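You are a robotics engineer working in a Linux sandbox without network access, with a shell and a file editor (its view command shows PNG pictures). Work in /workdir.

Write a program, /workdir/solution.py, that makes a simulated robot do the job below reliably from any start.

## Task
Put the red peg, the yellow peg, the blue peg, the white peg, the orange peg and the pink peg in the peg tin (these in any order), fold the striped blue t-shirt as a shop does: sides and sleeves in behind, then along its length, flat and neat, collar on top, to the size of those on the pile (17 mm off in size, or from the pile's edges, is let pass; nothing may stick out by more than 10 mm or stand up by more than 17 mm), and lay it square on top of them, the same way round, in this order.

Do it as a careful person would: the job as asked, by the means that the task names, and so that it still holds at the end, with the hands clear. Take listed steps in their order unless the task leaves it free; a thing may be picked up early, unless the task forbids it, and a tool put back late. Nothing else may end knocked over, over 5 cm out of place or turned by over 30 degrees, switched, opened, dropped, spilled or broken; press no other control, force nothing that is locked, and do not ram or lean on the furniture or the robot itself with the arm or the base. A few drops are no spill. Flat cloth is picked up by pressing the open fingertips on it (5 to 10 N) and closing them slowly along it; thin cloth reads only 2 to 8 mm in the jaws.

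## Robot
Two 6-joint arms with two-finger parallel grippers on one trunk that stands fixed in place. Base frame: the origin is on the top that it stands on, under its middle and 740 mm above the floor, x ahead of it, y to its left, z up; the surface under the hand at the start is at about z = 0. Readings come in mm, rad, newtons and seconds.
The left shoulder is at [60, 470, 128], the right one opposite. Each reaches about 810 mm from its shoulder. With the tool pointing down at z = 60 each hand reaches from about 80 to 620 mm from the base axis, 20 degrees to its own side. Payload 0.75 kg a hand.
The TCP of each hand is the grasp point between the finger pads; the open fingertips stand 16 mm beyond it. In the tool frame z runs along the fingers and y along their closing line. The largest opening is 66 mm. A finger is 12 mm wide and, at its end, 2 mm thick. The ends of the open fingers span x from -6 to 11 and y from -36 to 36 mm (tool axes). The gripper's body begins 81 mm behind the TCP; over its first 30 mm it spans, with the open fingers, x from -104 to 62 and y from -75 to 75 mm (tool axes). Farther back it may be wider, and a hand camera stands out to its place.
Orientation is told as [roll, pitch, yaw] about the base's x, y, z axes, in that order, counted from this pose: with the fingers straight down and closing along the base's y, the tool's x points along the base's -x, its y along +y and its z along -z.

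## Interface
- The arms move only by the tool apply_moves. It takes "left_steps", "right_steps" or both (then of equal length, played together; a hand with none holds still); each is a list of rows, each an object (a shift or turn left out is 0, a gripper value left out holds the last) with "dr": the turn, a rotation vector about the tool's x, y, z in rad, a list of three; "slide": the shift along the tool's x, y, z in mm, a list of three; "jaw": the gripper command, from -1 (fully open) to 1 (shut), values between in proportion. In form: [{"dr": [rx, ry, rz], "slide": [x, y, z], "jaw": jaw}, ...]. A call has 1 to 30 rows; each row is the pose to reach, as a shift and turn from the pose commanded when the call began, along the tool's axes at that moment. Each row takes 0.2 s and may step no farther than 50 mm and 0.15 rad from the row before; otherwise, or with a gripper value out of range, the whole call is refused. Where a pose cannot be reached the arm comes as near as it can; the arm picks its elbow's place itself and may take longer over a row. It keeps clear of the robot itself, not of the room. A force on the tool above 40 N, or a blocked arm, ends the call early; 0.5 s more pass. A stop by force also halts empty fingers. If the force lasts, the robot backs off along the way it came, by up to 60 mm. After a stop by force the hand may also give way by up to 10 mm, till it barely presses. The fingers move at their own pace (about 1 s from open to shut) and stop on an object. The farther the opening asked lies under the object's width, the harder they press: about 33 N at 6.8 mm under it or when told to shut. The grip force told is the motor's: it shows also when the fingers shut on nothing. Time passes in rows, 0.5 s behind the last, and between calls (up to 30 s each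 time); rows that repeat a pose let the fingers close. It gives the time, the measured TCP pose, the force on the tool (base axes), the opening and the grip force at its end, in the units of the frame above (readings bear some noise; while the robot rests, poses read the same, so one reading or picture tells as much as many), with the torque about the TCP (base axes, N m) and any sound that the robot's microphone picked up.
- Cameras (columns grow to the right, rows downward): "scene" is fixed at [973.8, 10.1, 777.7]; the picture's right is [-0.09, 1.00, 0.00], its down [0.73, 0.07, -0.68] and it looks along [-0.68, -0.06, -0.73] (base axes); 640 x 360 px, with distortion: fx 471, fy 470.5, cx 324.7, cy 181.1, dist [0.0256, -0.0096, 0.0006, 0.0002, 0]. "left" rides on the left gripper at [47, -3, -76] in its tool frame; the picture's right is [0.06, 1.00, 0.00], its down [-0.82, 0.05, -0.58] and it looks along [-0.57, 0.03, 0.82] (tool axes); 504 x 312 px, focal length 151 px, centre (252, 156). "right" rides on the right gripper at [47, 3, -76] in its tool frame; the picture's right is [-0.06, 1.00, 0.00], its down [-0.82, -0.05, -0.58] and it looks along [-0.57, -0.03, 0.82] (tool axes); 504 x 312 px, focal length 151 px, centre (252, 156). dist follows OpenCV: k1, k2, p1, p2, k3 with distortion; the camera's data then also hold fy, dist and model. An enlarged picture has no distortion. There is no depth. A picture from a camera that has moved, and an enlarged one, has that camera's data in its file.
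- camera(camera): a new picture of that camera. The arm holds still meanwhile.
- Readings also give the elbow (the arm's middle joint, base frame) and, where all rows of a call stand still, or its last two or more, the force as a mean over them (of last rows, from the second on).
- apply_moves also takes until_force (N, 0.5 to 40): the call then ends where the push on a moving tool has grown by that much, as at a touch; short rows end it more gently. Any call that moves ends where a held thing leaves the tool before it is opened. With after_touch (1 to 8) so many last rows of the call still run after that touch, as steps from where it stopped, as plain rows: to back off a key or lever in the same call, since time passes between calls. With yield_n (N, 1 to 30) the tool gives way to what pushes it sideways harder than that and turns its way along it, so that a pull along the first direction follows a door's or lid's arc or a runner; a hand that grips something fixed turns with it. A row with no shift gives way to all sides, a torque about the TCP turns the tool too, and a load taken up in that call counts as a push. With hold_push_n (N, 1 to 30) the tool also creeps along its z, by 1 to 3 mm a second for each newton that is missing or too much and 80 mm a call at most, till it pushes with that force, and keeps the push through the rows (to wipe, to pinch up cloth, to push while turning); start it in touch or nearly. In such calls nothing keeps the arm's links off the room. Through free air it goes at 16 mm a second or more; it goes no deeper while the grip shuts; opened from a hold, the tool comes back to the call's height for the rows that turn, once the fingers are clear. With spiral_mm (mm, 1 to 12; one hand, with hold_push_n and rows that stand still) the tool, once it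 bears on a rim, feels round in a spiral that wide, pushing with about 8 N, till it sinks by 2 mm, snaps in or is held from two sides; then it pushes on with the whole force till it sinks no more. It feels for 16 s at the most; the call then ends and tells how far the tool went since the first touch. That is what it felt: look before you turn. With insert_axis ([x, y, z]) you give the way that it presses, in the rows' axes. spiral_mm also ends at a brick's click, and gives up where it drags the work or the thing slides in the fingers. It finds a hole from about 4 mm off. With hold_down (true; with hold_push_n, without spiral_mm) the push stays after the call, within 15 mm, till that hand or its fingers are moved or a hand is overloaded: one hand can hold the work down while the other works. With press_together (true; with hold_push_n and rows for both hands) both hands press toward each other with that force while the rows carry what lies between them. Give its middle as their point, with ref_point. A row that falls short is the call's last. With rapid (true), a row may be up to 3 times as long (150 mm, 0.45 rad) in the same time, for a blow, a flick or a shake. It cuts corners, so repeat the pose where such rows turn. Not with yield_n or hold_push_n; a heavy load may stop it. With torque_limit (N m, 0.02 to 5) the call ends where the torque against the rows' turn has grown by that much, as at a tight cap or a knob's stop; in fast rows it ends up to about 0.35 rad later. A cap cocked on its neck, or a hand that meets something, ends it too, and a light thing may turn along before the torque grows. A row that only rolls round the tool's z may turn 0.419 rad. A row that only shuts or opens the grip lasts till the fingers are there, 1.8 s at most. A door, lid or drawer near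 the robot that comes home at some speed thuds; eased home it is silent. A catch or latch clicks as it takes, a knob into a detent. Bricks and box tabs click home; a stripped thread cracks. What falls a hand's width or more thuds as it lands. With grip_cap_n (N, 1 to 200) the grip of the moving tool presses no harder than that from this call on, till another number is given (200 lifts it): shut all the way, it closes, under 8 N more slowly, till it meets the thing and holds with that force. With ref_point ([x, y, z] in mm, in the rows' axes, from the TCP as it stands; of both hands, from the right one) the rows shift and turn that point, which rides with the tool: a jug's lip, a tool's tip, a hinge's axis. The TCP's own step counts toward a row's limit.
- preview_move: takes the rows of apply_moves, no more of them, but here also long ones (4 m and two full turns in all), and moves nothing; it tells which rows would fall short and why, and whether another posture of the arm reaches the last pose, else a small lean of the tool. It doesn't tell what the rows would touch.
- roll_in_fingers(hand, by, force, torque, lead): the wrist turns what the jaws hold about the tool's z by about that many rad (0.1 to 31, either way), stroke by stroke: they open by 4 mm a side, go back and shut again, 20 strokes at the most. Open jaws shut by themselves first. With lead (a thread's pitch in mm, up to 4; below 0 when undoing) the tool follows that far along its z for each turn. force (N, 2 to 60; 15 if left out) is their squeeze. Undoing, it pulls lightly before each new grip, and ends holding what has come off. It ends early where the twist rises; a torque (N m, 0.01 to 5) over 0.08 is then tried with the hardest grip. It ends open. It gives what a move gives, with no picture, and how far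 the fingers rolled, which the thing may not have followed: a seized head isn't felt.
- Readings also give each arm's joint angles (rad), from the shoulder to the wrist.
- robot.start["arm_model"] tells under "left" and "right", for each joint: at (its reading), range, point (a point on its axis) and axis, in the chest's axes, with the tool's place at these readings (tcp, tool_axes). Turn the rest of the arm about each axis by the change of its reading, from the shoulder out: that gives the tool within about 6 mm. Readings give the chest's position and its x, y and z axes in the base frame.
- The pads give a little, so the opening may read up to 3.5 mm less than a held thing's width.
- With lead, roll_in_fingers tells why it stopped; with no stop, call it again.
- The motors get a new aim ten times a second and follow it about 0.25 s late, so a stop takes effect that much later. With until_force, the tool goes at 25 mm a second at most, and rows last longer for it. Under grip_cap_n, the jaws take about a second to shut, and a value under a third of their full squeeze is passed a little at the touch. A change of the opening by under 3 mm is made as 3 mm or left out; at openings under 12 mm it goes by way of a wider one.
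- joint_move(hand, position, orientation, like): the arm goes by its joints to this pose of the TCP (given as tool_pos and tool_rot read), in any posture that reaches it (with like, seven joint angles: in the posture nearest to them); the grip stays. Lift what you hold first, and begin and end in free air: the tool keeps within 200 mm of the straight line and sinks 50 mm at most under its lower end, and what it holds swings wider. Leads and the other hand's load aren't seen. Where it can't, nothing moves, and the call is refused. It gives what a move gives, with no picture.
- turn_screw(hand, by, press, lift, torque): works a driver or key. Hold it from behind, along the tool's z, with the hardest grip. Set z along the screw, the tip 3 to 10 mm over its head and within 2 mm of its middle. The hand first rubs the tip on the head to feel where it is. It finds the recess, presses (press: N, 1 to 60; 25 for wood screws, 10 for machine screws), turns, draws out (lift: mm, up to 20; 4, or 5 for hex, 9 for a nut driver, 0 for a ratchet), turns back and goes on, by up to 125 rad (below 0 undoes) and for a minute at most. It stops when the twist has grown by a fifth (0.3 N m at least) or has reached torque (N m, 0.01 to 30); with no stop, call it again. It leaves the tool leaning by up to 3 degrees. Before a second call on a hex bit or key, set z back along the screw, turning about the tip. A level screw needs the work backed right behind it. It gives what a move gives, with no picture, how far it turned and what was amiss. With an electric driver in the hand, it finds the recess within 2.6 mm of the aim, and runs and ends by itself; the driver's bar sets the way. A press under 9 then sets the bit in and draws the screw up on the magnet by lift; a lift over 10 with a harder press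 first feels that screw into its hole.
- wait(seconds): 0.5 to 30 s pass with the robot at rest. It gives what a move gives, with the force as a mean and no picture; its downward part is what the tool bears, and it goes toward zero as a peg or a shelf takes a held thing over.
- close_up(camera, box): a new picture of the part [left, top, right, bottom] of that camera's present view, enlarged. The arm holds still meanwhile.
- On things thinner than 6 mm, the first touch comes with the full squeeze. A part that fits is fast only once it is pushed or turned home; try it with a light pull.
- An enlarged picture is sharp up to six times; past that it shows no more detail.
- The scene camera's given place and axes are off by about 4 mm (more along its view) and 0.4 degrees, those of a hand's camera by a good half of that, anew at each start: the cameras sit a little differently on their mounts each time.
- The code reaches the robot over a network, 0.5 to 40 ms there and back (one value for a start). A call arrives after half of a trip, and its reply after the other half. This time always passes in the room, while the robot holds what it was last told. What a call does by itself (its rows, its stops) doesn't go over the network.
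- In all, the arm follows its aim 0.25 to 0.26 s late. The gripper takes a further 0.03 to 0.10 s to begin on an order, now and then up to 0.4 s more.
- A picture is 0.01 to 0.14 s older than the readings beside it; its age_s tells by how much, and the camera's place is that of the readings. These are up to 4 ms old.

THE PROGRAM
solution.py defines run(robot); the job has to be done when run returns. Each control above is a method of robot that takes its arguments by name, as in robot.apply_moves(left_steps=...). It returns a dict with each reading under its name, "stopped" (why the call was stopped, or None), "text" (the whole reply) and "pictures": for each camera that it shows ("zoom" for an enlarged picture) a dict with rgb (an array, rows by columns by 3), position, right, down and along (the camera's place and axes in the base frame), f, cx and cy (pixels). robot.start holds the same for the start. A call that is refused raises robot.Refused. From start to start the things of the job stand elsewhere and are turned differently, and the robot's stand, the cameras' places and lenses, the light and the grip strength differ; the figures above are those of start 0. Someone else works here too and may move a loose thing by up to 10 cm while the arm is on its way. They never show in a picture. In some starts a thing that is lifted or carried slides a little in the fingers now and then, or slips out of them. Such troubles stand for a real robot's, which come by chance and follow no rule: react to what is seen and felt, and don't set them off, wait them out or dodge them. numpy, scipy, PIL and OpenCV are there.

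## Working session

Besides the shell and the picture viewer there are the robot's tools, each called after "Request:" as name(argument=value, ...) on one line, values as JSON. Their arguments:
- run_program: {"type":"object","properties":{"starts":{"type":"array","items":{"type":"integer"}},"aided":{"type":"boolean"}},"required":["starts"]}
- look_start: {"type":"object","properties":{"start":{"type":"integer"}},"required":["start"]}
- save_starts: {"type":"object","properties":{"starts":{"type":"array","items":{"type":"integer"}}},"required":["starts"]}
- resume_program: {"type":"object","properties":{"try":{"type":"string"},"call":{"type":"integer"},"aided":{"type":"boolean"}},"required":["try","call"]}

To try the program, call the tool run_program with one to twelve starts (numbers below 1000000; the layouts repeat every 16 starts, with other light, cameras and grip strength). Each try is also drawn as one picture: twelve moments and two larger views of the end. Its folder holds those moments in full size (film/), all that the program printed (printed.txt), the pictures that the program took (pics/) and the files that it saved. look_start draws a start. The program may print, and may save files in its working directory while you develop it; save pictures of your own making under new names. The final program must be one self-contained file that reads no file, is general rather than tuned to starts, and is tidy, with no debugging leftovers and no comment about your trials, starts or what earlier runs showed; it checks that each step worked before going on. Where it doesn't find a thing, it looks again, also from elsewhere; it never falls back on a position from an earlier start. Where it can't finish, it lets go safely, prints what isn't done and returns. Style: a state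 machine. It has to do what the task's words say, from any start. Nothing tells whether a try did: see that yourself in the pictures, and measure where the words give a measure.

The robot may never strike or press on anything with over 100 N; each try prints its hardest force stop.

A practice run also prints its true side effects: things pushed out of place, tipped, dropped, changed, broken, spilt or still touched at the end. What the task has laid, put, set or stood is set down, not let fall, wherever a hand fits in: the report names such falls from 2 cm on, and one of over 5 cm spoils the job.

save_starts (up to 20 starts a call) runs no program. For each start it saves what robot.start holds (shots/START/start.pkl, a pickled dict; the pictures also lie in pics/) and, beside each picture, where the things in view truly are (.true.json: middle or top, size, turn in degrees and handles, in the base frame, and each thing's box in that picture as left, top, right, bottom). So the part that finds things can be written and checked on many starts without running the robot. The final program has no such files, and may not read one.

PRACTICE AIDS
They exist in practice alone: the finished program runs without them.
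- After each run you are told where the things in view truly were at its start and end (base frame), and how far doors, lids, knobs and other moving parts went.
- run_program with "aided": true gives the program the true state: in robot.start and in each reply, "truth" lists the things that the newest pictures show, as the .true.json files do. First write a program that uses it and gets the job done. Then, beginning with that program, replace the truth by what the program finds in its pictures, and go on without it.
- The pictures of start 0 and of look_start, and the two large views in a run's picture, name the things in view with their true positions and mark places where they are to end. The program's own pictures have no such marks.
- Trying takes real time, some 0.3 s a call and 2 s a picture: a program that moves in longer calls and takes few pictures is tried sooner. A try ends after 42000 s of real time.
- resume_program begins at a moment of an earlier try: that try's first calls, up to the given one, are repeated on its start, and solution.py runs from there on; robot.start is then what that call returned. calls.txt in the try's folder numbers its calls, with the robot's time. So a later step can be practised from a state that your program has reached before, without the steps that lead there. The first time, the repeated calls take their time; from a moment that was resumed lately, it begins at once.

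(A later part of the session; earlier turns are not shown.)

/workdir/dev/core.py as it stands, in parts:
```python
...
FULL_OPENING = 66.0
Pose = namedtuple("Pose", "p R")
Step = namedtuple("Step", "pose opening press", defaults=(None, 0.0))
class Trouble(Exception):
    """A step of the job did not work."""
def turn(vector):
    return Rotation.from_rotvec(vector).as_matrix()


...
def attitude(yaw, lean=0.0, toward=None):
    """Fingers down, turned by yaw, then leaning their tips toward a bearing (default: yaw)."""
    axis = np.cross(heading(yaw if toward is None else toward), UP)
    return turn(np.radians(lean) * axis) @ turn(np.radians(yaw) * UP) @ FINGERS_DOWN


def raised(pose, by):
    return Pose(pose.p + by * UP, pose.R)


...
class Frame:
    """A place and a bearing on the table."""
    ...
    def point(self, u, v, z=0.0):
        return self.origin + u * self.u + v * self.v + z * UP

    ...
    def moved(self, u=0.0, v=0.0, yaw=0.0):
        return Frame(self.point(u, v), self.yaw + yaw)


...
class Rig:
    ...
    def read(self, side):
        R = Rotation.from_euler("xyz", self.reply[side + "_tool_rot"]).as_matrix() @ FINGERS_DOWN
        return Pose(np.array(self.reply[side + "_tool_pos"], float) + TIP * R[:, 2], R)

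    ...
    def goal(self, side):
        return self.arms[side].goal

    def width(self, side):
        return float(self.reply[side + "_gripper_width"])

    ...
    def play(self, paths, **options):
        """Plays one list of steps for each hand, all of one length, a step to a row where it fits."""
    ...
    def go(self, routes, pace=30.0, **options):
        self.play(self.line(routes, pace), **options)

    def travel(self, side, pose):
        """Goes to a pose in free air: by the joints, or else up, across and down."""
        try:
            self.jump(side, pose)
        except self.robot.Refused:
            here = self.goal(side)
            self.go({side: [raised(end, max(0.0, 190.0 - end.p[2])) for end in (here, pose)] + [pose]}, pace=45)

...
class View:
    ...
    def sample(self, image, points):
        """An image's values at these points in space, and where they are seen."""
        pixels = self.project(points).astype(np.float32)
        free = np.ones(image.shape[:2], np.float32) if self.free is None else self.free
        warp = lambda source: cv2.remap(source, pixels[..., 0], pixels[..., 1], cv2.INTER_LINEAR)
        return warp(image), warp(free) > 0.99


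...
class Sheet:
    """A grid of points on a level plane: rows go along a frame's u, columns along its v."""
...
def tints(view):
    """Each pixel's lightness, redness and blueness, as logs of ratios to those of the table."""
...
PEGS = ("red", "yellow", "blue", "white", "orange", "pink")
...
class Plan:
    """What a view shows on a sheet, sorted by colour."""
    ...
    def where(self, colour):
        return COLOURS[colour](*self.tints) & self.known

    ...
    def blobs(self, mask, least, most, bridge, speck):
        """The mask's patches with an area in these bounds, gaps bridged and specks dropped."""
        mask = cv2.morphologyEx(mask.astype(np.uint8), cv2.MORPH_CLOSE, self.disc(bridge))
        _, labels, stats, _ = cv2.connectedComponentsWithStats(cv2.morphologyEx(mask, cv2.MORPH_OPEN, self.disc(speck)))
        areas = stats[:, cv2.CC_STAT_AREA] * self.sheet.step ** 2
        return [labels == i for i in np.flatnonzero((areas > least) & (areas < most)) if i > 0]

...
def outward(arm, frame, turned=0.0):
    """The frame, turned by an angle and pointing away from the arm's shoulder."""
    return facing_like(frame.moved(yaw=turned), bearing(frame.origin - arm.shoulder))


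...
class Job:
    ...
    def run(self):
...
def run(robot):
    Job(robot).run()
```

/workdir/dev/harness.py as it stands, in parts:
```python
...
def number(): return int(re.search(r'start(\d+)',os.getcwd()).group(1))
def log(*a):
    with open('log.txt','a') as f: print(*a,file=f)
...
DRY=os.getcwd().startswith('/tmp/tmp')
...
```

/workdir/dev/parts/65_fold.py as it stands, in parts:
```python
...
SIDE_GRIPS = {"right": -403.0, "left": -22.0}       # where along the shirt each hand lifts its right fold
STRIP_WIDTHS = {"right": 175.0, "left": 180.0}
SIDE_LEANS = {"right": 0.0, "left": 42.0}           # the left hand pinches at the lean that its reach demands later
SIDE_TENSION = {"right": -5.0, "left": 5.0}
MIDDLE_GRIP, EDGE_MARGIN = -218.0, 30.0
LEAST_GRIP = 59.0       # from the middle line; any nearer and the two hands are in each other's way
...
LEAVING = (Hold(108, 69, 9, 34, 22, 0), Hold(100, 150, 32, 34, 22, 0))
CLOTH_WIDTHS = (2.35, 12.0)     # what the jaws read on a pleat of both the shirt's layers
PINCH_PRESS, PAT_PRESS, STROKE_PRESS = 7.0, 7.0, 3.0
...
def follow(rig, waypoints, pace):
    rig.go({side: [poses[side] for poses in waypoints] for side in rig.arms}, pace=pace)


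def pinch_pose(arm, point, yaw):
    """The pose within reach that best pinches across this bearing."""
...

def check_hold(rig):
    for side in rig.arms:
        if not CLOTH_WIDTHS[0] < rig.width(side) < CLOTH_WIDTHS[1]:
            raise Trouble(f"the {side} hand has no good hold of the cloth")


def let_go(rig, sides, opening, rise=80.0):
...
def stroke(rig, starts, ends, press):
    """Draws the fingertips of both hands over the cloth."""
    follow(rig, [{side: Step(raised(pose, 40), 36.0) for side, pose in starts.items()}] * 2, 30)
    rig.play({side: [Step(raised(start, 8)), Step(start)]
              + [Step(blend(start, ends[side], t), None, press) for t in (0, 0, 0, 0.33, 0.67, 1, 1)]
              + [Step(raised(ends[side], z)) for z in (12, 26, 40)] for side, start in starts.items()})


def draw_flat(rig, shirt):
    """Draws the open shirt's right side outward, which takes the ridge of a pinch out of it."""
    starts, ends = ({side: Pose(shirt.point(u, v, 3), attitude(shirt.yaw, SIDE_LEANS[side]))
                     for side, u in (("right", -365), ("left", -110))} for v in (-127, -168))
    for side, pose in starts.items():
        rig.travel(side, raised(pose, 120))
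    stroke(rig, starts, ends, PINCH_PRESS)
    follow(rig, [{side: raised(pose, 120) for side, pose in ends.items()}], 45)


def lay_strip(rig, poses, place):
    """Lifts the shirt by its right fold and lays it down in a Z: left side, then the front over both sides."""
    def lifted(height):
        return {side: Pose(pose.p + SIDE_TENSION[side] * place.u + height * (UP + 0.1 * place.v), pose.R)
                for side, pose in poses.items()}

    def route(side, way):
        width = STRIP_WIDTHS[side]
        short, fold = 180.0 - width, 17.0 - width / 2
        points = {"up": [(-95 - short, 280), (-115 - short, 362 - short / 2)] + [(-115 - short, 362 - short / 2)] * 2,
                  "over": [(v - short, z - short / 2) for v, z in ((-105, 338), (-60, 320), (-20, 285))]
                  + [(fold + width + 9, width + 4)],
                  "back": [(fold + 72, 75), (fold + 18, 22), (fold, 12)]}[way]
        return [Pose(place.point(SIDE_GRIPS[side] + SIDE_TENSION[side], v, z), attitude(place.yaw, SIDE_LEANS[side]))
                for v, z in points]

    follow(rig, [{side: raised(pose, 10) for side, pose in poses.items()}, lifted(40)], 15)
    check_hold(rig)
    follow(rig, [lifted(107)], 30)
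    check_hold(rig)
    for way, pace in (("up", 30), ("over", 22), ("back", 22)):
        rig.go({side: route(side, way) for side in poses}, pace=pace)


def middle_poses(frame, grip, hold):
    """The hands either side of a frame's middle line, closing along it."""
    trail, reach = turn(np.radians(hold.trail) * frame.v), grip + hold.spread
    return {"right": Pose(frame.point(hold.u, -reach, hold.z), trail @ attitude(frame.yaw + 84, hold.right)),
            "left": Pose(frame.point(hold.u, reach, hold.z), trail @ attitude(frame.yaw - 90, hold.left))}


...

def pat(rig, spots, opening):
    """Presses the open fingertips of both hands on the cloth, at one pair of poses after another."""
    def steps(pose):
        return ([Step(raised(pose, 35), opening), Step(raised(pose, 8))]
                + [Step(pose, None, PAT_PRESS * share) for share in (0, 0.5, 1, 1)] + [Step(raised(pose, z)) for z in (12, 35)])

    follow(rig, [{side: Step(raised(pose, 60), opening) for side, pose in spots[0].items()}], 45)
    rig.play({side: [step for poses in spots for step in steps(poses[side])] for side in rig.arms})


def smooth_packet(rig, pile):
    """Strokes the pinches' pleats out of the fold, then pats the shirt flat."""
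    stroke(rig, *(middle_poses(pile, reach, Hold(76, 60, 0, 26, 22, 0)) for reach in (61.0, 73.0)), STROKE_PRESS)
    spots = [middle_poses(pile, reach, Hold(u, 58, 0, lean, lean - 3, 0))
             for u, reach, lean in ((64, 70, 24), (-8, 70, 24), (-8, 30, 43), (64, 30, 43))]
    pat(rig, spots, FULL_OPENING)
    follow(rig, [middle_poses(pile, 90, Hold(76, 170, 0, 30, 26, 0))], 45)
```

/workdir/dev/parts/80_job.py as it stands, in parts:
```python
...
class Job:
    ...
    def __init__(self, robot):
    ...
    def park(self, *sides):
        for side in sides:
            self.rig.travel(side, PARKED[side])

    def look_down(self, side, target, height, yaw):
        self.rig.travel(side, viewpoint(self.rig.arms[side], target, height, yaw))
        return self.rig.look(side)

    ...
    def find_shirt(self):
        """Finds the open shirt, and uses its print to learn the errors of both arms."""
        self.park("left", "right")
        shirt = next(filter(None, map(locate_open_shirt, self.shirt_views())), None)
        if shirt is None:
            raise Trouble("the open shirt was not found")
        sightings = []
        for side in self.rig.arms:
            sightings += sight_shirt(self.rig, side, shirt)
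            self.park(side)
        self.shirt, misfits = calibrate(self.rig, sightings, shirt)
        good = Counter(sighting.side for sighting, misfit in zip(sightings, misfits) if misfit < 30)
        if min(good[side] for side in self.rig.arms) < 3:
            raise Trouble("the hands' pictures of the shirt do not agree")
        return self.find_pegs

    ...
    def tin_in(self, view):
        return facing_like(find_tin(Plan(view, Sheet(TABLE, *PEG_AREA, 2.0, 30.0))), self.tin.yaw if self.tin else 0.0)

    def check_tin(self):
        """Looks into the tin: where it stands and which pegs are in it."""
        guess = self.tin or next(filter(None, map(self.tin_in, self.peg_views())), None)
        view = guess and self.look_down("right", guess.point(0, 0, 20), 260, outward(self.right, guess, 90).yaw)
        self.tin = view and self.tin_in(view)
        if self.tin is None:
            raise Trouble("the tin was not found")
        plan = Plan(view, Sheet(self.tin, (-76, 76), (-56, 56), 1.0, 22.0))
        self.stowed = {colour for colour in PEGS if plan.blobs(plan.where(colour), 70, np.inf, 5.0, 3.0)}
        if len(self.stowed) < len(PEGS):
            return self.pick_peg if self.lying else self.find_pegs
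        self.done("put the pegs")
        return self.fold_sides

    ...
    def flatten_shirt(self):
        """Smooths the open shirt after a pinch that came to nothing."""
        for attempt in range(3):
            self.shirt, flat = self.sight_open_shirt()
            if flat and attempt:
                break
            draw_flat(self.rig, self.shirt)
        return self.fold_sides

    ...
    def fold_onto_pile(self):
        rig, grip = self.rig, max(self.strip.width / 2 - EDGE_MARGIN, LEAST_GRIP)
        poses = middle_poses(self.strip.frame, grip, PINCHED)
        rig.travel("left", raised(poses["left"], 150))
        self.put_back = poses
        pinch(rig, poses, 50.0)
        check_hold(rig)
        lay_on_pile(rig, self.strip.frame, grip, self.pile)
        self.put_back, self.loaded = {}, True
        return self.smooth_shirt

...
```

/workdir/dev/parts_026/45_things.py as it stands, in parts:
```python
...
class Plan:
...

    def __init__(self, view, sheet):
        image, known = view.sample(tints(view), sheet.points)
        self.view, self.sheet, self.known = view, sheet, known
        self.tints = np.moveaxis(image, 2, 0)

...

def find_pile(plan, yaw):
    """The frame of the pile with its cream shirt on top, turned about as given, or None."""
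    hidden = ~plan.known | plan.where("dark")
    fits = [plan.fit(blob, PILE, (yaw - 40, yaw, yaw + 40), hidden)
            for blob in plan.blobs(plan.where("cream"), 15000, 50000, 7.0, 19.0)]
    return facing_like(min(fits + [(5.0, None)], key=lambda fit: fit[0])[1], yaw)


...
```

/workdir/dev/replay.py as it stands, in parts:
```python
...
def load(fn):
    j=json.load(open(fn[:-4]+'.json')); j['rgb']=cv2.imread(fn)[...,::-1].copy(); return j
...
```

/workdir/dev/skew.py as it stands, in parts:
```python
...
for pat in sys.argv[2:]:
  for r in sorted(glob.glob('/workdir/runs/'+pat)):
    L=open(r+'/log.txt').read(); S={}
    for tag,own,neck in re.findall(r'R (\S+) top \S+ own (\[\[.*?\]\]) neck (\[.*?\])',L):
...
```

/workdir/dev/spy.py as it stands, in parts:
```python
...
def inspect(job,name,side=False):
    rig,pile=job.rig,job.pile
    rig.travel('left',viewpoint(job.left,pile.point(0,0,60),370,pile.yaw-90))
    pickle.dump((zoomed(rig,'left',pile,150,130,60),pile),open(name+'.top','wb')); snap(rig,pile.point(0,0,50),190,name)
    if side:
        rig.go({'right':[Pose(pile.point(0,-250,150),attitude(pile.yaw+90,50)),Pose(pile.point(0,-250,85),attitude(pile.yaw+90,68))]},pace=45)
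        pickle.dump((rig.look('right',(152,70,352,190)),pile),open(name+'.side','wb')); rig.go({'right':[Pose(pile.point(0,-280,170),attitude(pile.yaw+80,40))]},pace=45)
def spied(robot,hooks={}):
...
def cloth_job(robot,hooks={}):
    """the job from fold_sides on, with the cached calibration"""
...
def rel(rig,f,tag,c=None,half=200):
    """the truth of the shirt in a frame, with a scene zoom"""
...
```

View /workdir/dev/m.png

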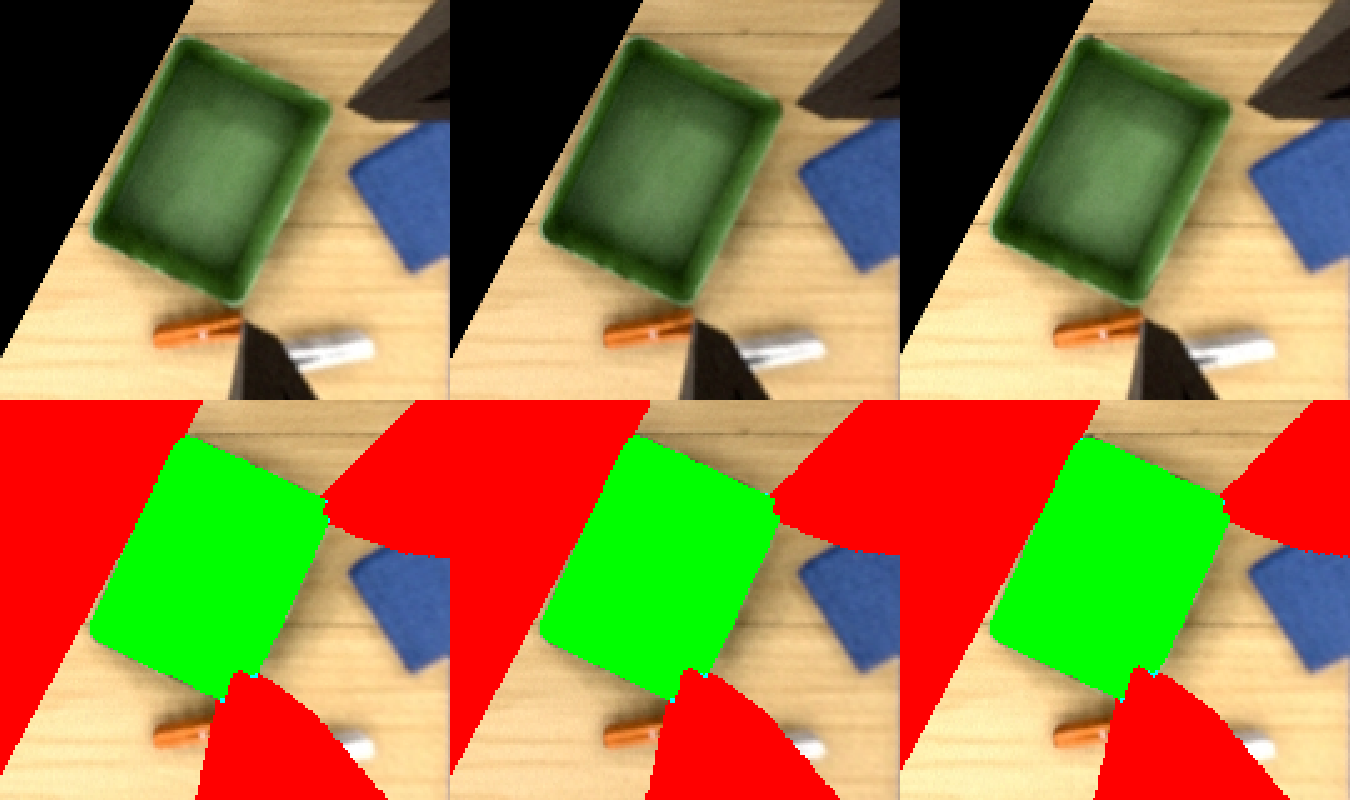

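```bash
cd /workdir/dev; cat > tins.py <<'E'
"""tins.py run... : the last look into the tin, with each colour's area"""
import pickle,cv2,numpy as np,sys,glob,re
from core import *
ims=[]
for pat in sys.argv[1:]:
  for r in sorted(glob.glob('/workdir/runs/'+pat)):
    L=open(r+'/log.txt').read(); ms=re.findall(r'check_tin .*\n   view (\d+) right.*\n    find_tin \((-?\d+),(-?\d+),(-?\d+)\)(?:\n   view (\d+) right)?',L)
    m=ms[-1]; tin=Frame((float(m[1]),float(m[2])),float(m[3])); v=pickle.load(open(r+f'/v{int(m[4] or m[0]):03d}.view','rb'))[0]
    plan=Plan(v,Sheet(tin,(-76,76),(-56,56),1.0,22.0))
    print(r.split('/')[-1].ljust(14),{c:(int(plan.where(c).sum()),int(sum(b.sum() for b in plan.blobs(plan.where(c),0,np.inf,5.,3.)))) for c in PEGS})
    im=v.sample(v.rgb,Sheet(tin,(-90,90),(-70,70),.5,22.).points)[0][...,::-1].copy(); cv2.putText(im,r.split('start')[1],(3,14),0,.5,(255,255,255)); ims.append(im)
while len(ims)%6: ims.append(ims[0]*0)
cv2.imwrite('m.png',np.vstack([np.hstack(ims[i:i+6]) for i in range(0,len(ims),6)]))
E
python3 tins.py '032_*'
```

```text
032_start1008  {'red': (1264, 1301), 'yellow': (1665, 1729), 'blue': (802, 816), 'white': (381, 375), 'orange': (544, 528), 'pink': (1081, 1089)}
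032_start1009  {'red': (1373, 1433), 'yellow': (1578, 1575), 'blue': (422, 428), 'white': (777, 766), 'orange': (879, 871), 'pink': (485, 431)}
032_start1010  {'red': (328, 340), 'yellow': (1534, 1630), 'blue': (1163, 1221), 'white': (374, 389), 'orange': (820, 808), 'pink': (839, 828)}
032_start1012  {'red': (619, 494), 'yellow': (1161, 1249), 'blue': (545, 541), 'white': (1271, 1325), 'orange': (911, 857), 'pink': (375, 387)}
032_start1016  {'red': (1420, 1454), 'yellow': (1662, 1700), 'blue': (129, 115), 'white': (751, 743), 'orange': (903, 886), 'pink': (533, 489)}
032_start1018  {'red': (375, 312), 'yellow': (1613, 1640), 'blue': (714, 733), 'white': (393, 397), 'orange': (920, 933), 'pink': (1401, 1441)}
032_start1019  {'red': (468, 415), 'yellow': (1578, 1636), 'blue': (487, 518), 'white': (1234, 1256), 'orange': (1156, 1152), 'pink': (333, 330)}
032_start1021  {'red': (830, 750), 'yellow': (1220, 1275), 'blue': (925, 938), 'white': (1407, 1439), 'orange': (509, 519), 'pink': (416, 421)}
032_start1022  {'red': (306, 297), 'yellow': (1490, 1509), 'blue': (877, 900), 'white': (1275, 1277), 'orange': (1011, 968), 'pink': (404, 407)}
032_start1023  {'red': (499, 430), 'yellow': (1278, 1350), 'blue': (615, 630), 'white': (1367, 1420), 'orange': (975, 964), 'pink': (460, 450)}
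032_start12    {'red': (1325, 1326), 'yellow': (1625, 1582), 'blue': (763, 772), 'white': (356, 350), 'orange': (808, 784), 'pink': (476, 482)}
032_start3     {'red': (363, 360), 'yellow': (1532, 1566), 'blue': (850, 866), 'white': (1269, 1301), 'orange': (1065, 1083), 'pink': (440, 435)}
```

View /workdir/dev/m.png

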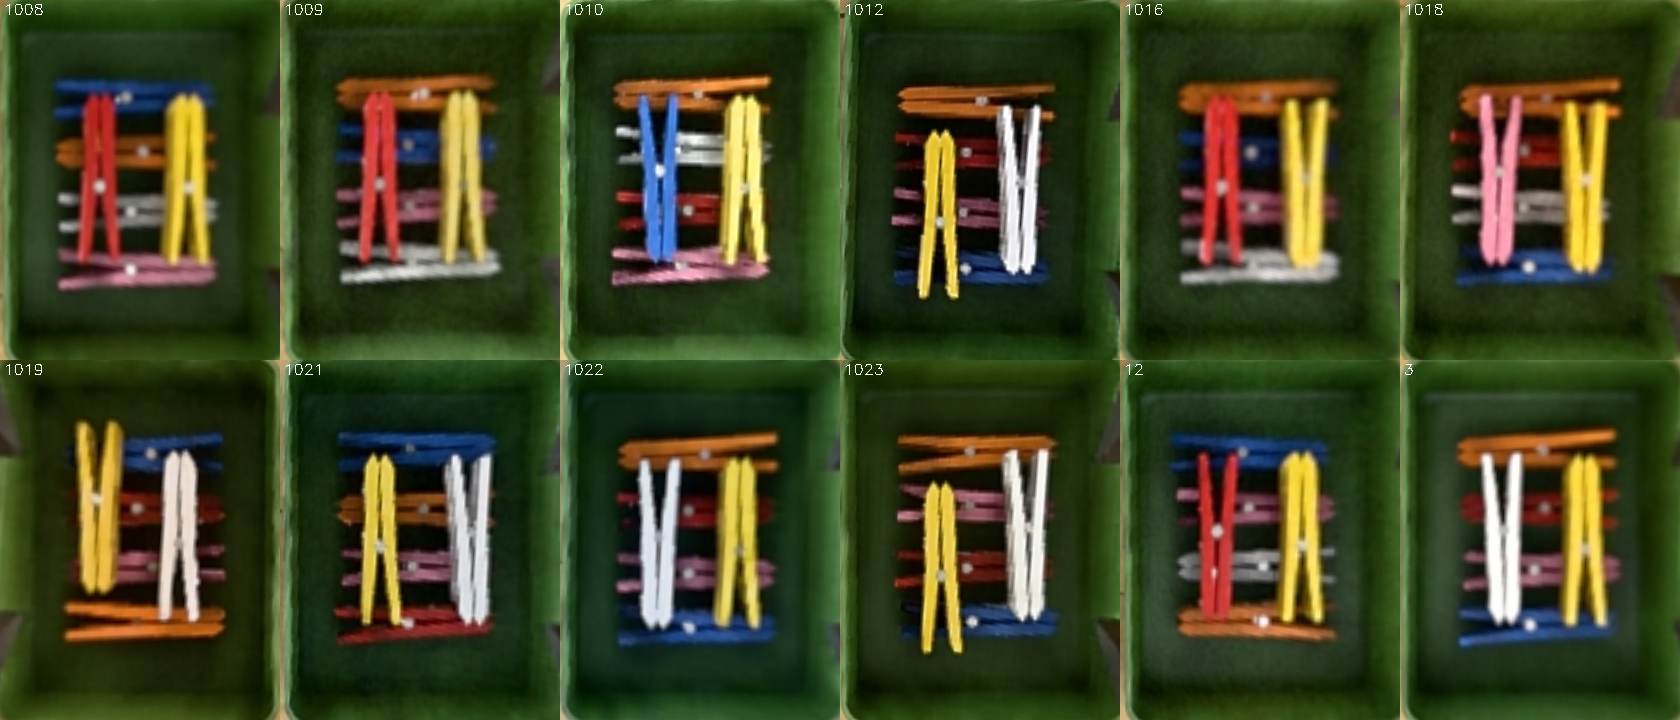

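```bash
cd /workdir/dev; cat > tins2.py <<'E'
import pickle,cv2,numpy as np,sys,glob,re,os
from core import *
rows={}
for r in sorted(glob.glob('/workdir/runs/0[23]*')):
    if not os.path.exists(r+'/log.txt'): continue
    L=open(r+'/log.txt').read(); ms=re.findall(r'check_tin .*\n   view (\d+) right.*\n    find_tin \((-?\d+),(-?\d+),(-?\d+)\)',L)
    if len(ms)<2 or not os.path.exists(r+f'/v{int(ms[0][0]):03d}.view'): continue
    for kind,m in (('empty',ms[0]),('full',ms[-1])):
        tin=Frame((float(m[1]),float(m[2])),float(m[3])); v=pickle.load(open(r+f'/v{int(m[0]):03d}.view','rb'))[0]
        plan=Plan(v,Sheet(tin,(-76,76),(-56,56),1.0,22.0)); t0=plan.tints.copy()
        for shade in (0,.3,.5,.8):
            plan.tints=t0+np.array([shade,0,0])[:,None,None]
            rows.setdefault((kind,shade),[]).append([max([b.sum() for b in plan.blobs(plan.where(c),0,np.inf,5.,3.)]+[0]) for c in PEGS])
print(PEGS)
for k,v in sorted(rows.items()):
    v=np.sort(np.array(v),0); print(k,len(v),*( [v[-1],v[-2],v[-3]] if k[0]=='empty' else [v[0],v[1],v[2]]))
E
python3 tins2.py
```

```text
('red', 'yellow', 'blue', 'white', 'orange', 'pink')
('empty', 0) 89 [0 0 0 0 0 0] [0 0 0 0 0 0] [0 0 0 0 0 0]
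('empty', 0.3) 89 [0 0 0 0 0 0] [0 0 0 0 0 0] [0 0 0 0 0 0]
('empty', 0.5) 89 [0 0 0 0 0 0] [0 0 0 0 0 0] [0 0 0 0 0 0]
('empty', 0.8) 89 [0 0 0 0 0 0] [0 0 0 0 0 0] [0 0 0 0 0 0]
('full', 0) 89 [  81 1137   51  100  279  168] [  93 1155   95  180  330  197] [ 115 1221  108  190  339  202]
('full', 0.3) 89 [  81 1144  156  179  311  182] [  93 1176  171  212  372  200] [ 115 1245  173  227  373  226]
('full', 0.5) 89 [  81 1153  174  190  320  182] [  93 1189  189  215  383  200] [ 115 1262  189  227  387  226]
('full', 0.8) 89 [  81 1167  192  190  340  182] [  93 1199  198  215  405  200] [ 115 1289  211  227  418  226]
```

```bash
cd /workdir/dev; cp -r parts parts_032; python3 - <<'E'
import re
def sub(fn,a,b):
    s=open(fn).read(); assert s.count(a)==1,(fn,a,s.count(a)); open(fn,'w').write(s.replace(a,b))
f='parts/65_fold.py'
sub(f,'{"right": 175.0, "left": 180.0}','{"right": 180.0, "left": 182.0}')
s=open(f).read(); i=s.index('MIDDLE_GRIP, EDGE_MARGIN'); j=s.index('CLOTH_WIDTHS = ')
s=s[:i]+'''MIDDLE_GRIP = -218.0

# How the hands hold the strip by its middle: their place along it, their height and their distance from its
# middle line, the right and the left hand's inward lean, and how far the fingers trail backward.
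# Held this far in, the sleeves stay behind the front while it hangs.
Hold = namedtuple("Hold", "u z reach right left trail")
PINCHED = Hold(MIDDLE_GRIP, 6, 40, 38, 35, 0)
LIFTING = (Hold(MIDDLE_GRIP, 20, 42, 40, 36, 0), Hold(MIDDLE_GRIP - 8, 85, 43, 62, 50, -10),
           Hold(MIDDLE_GRIP - 22, 170, 43, 62, 50, -15), Hold(MIDDLE_GRIP - 30, 255, 43, 62, 50, -10))
LAYING = (Hold(-148, 272, 43, 62, 50, 22), Hold(-148, 217, 43, 62, 50, 22), Hold(-82, 212, 43, 62, 50, 22),
          Hold(-5, 142, 44, 62, 50, 18), Hold(62, 80, 48, 54, 43, 8), Hold(87, 66, 49, 46, 37, 0))
LEAVING = (Hold(108, 69, 49, 46, 37, 0), Hold(100, 150, 82, 46, 37, 0))
SWERVE = 3.5        # degrees by which the hanging strip trails to the left of the hands
'''+s[j:]
open(f,'w').write(s)
sub(f,'for side in rig.arms}, pace=pace)\n\n\ndef pinch_pose','for side in waypoints[0]}, pace=pace)\n\n\ndef pinch_pose')
sub(f,'"""Draws the fingertips of both hands over the cloth."""','"""Draws the fingertips over the cloth."""')
s=open(f).read(); i=s.index('def draw_flat'); j=s.index('def lay_strip')
s=s[:i]+'''def draw_flat(rig, shirt, side):
    """Draws the open shirt's right side outward, which takes the ridge of a hand's pinch out of it."""
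    start, end = (Pose(shirt.point(SMOOTHING_SPOTS[side], v, 3), attitude(shirt.yaw, SIDE_LEANS[side])) for v in (-127, -160))
    rig.travel(side, raised(start, 120))
    stroke(rig, {side: start}, {side: end}, PINCH_PRESS)
    rig.go({side: [raised(end, 120)]}, pace=45)


'''+s[j:]
open(f,'w').write(s)
sub(f,'MIDDLE_GRIP = -218.0\n','SMOOTHING_SPOTS = {"right": -365.0, "left": -90.0}\nMIDDLE_GRIP = -218.0\n')
sub(f,'''    check_hold(rig)
    follow(rig, [lifted(107)], 30)
    check_hold(rig)
    for way, pace in (("up", 30), ("over", 22), ("back", 22)):
        rig.go({side: route(side, way) for side in poses}, pace=pace)
''','''    check_hold(rig)
    follow(rig, [lifted(107)], 30)
    for way, pace in (("up", 30), ("over", 22), ("back", 22)):
        check_hold(rig)
        rig.go({side: route(side, way) for side in poses}, pace=pace)
''') if 0 else None
s=open(f).read(); i=s.index('def middle_poses'); j=s.index('def pat(')
s=s[:i]+'''def middle_poses(frame, hold):
    """The hands either side of a frame's middle line, closing along it."""
    trail = turn(np.radians(hold.trail) * frame.v)
    return {"right": Pose(frame.point(hold.u, -hold.reach, hold.z), trail @ attitude(frame.yaw + 84, hold.right)),
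            "left": Pose(frame.point(hold.u, hold.reach, hold.z), trail @ attitude(frame.yaw - 90, hold.left))}


def lay_on_pile(rig, strip, pile):
    """Lifts the strip by its middle, so that it hangs in half, and draws it over the pile's edge onto its top."""
    way = pile.moved(LAYING[-1].u, yaw=SWERVE).moved(-LAYING[-1].u)
    laying, leaving = ([middle_poses(way, hold) for hold in holds] for holds in (LAYING, LEAVING))
    for stage in ([middle_poses(strip, hold) for hold in LIFTING], laying[:1]):
        follow(rig, stage, 30)
        check_hold(rig)
    follow(rig, laying[1:], 20)
    rig.play({side: [Step(rig.goal(side), 50.0)] for side in rig.arms})
    follow(rig, leaving, 14)


'''+s[j:]
i=s.index('    stroke(rig, *(middle_poses(pile, reach')
s=s[:i]+'''    stroke(rig, *(middle_poses(pile, Hold(76, 60, reach, 39, 35, 0)) for reach in (42, 54)), STROKE_PRESS)
    spots = [middle_poses(pile, Hold(u, 58, reach, lean, lean - 3, 0))
             for u, reach, lean in ((64, 51, 32), (64, 74, 24), (-8, 70, 24), (-8, 30, 43), (64, 30, 43))]
    pat(rig, spots, FULL_OPENING)
    follow(rig, [middle_poses(pile, Hold(76, 170, 90, 30, 26, 0))], 45)
'''
open(f,'w').write(s)
f='parts/80_job.py'
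sub(f,'''        rig, grip = self.rig, max(self.strip.width / 2 - EDGE_MARGIN, LEAST_GRIP)
        poses = middle_poses(self.strip.frame, grip, PINCHED)
''','''        rig, poses = self.rig, middle_poses(self.strip.frame, PINCHED)
''')
sub(f,'self.strip.frame, grip, self.pile','self.strip.frame, self.pile')
sub(f,'''            draw_flat(self.rig, self.shirt)
''','''            for side in self.rig.arms:
                draw_flat(self.rig, self.shirt, side)
                self.park(side)
''')
sub(f,'''        view = guess and self.look_down("right", guess.point(0, 0, 20), 260, outward(self.right, guess, 90).yaw)
        self.tin = view and self.tin_in(view)
        if self.tin is None:
            raise Trouble("the tin was not found")
        plan = Plan(view, Sheet(self.tin, (-76, 76), (-56, 56), 1.0, 22.0))
        self.stowed = {colour for colour in PEGS if plan.blobs(plan.where(colour), 70, np.inf, 5.0, 3.0)}
''','''        for height in (275, 350) if guess else ():
            view = self.look_down("right", guess.point(0, 0, 20), height, outward(self.right, guess, 90).yaw)
            self.tin = self.tin_in(view)
            if self.tin is not None:
                break
        else:
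            raise Trouble("the tin was not found")
        self.stowed = pegs_in_tin(view, self.tin)
''')
f='parts/45_things.py'
sub(f,'''    def __init__(self, view, sheet):
        image, known = view.sample(tints(view), sheet.points)
''','''    def __init__(self, view, sheet, shade=0.0):
        image, known = view.sample(tints(view) + np.float32([shade, 0, 0]), sheet.points)
''')
sub(f,'''def find_pile(plan''','''def pegs_in_tin(view, tin):
    plan = Plan(view, Sheet(tin, (-76, 76), (-56, 56), 1.0, 22.0), shade=0.5)
    return {colour for colour in PEGS if plan.blobs(plan.where(colour), 60, np.inf, 5.0, 3.0)}


def find_pile(plan''')
E
python3 build.py; cat > ../solution.py <<'E'
import sys; sys.path.insert(0,'/workdir/dev')
from spy import *
FORCED={1018:1,1019:1,1023:2,12:2}
@guarded
def run(robot):
    var=FORCED.get(number(),0); log('variant',var)
    real=core.check_hold; n=[0]
    def check_hold(rig):
        n[0]+=1; log('    hold',n[0],rig.width('left'),rig.width('right'))
        if n[0]==var: raise Trouble('forced')
        real(rig)
    core.check_hold=check_hold
    reg=core.register
    def register(*a):
        r=reg(*a)
        if r and n[0]: log('    misfit',round(r[2],3))
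        return r
    core.register=register
    def strip(job):
        rel(job.rig,job.strip.frame,'s0',job.strip.frame.point(-220,0,20),260)
    def see(job):
        job.park('right'); inspect(job,'p3',True); rel(job.rig,job.pile,'p3'); raise SystemExit
    sm=core.smooth_packet
    def smooth(rig,pile): rel(rig,pile,'p0'); sm(rig,pile)
    core.smooth_packet=smooth
    hooks={'fold_onto_pile':strip,'check_packet':see}
    job=cloth_job(robot,hooks) if DRY else spied(robot,hooks)
    try: job.run()
    except SystemExit: pass
E
timeout 550 python3 dry.py 1018 1023 3 12 2>&1 | tail -30; cat dry2.py | head -30
```

```text
fold_sides: forced
1018 ok 81 calls 144 s 13 pics /tmp/tmp5sbg1idb_start1018
fold_sides: forced
1023 ok 83 calls 146 s 14 pics /tmp/tmpp67h4zds_start1023
3 ok 55 calls 102 s 12 pics /tmp/tmp8r4in5g0_start3
fold_sides: forced
12 ok 85 calls 146 s 16 pics /tmp/tmpc5cy6cg6_start12
"""reach check of the cloth moves on every layout, with the truth for pictures"""
import sys,os,tempfile,pickle
sys.argv=sys.argv[:1]; exec(open('/workdir/dev/dry.py').read())
from core import *
H=[(391,589,-7),(316,586,30),(396,592,19),(387,627,31),(362,616,11),(351,577,-27),(388,586,-24),(480,472,7),(370,608,20),(419,562,33),(408,571,8),(309,608,-6),(354,540,16),(423,569,18),(449,590,2),(307,586,-11)]
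for n in range(16):
    f=Fake(n); job=Job(f); rig=job.rig
    job.shirt=Frame(*[(s.origin,s.yaw) for s in [Frame(*pickle.load(open(f'/workdir/dev/cache/{n}.pkl','rb'))[0])]][0])
    t=[t for t in f.truth if t['name']=='peg tin']; job.tin=Frame(t[0]['centre'],t[0]['yaw']+90) if t else Frame((200,-200),0)
    core.locate_open_shirt=lambda v,m=0:job.shirt; core.measure_strip=lambda v,p:Strip(p,430,176); core.measure_packet=lambda *a:np.zeros(4)
    job.pile=Frame(H[n],H[n][2]); job.sight_pile=lambda:None
    pp=core.pinch; core.pinch=lambda rig,P,o:(print('  ',n,{s:(p.p.round().tolist(),round(np.degrees(np.arccos(min(1,-p.R[2,2])))),round(bearing(p.R[:,1])-90)) for s,p in P.items()}) if o==40 else 0,pp(rig,P,o))
    st=job.fold_sides
    while st: st=st()
    core.pinch=pp; print(n,job.to_do,round(f.t),job.strip.frame.origin)
```

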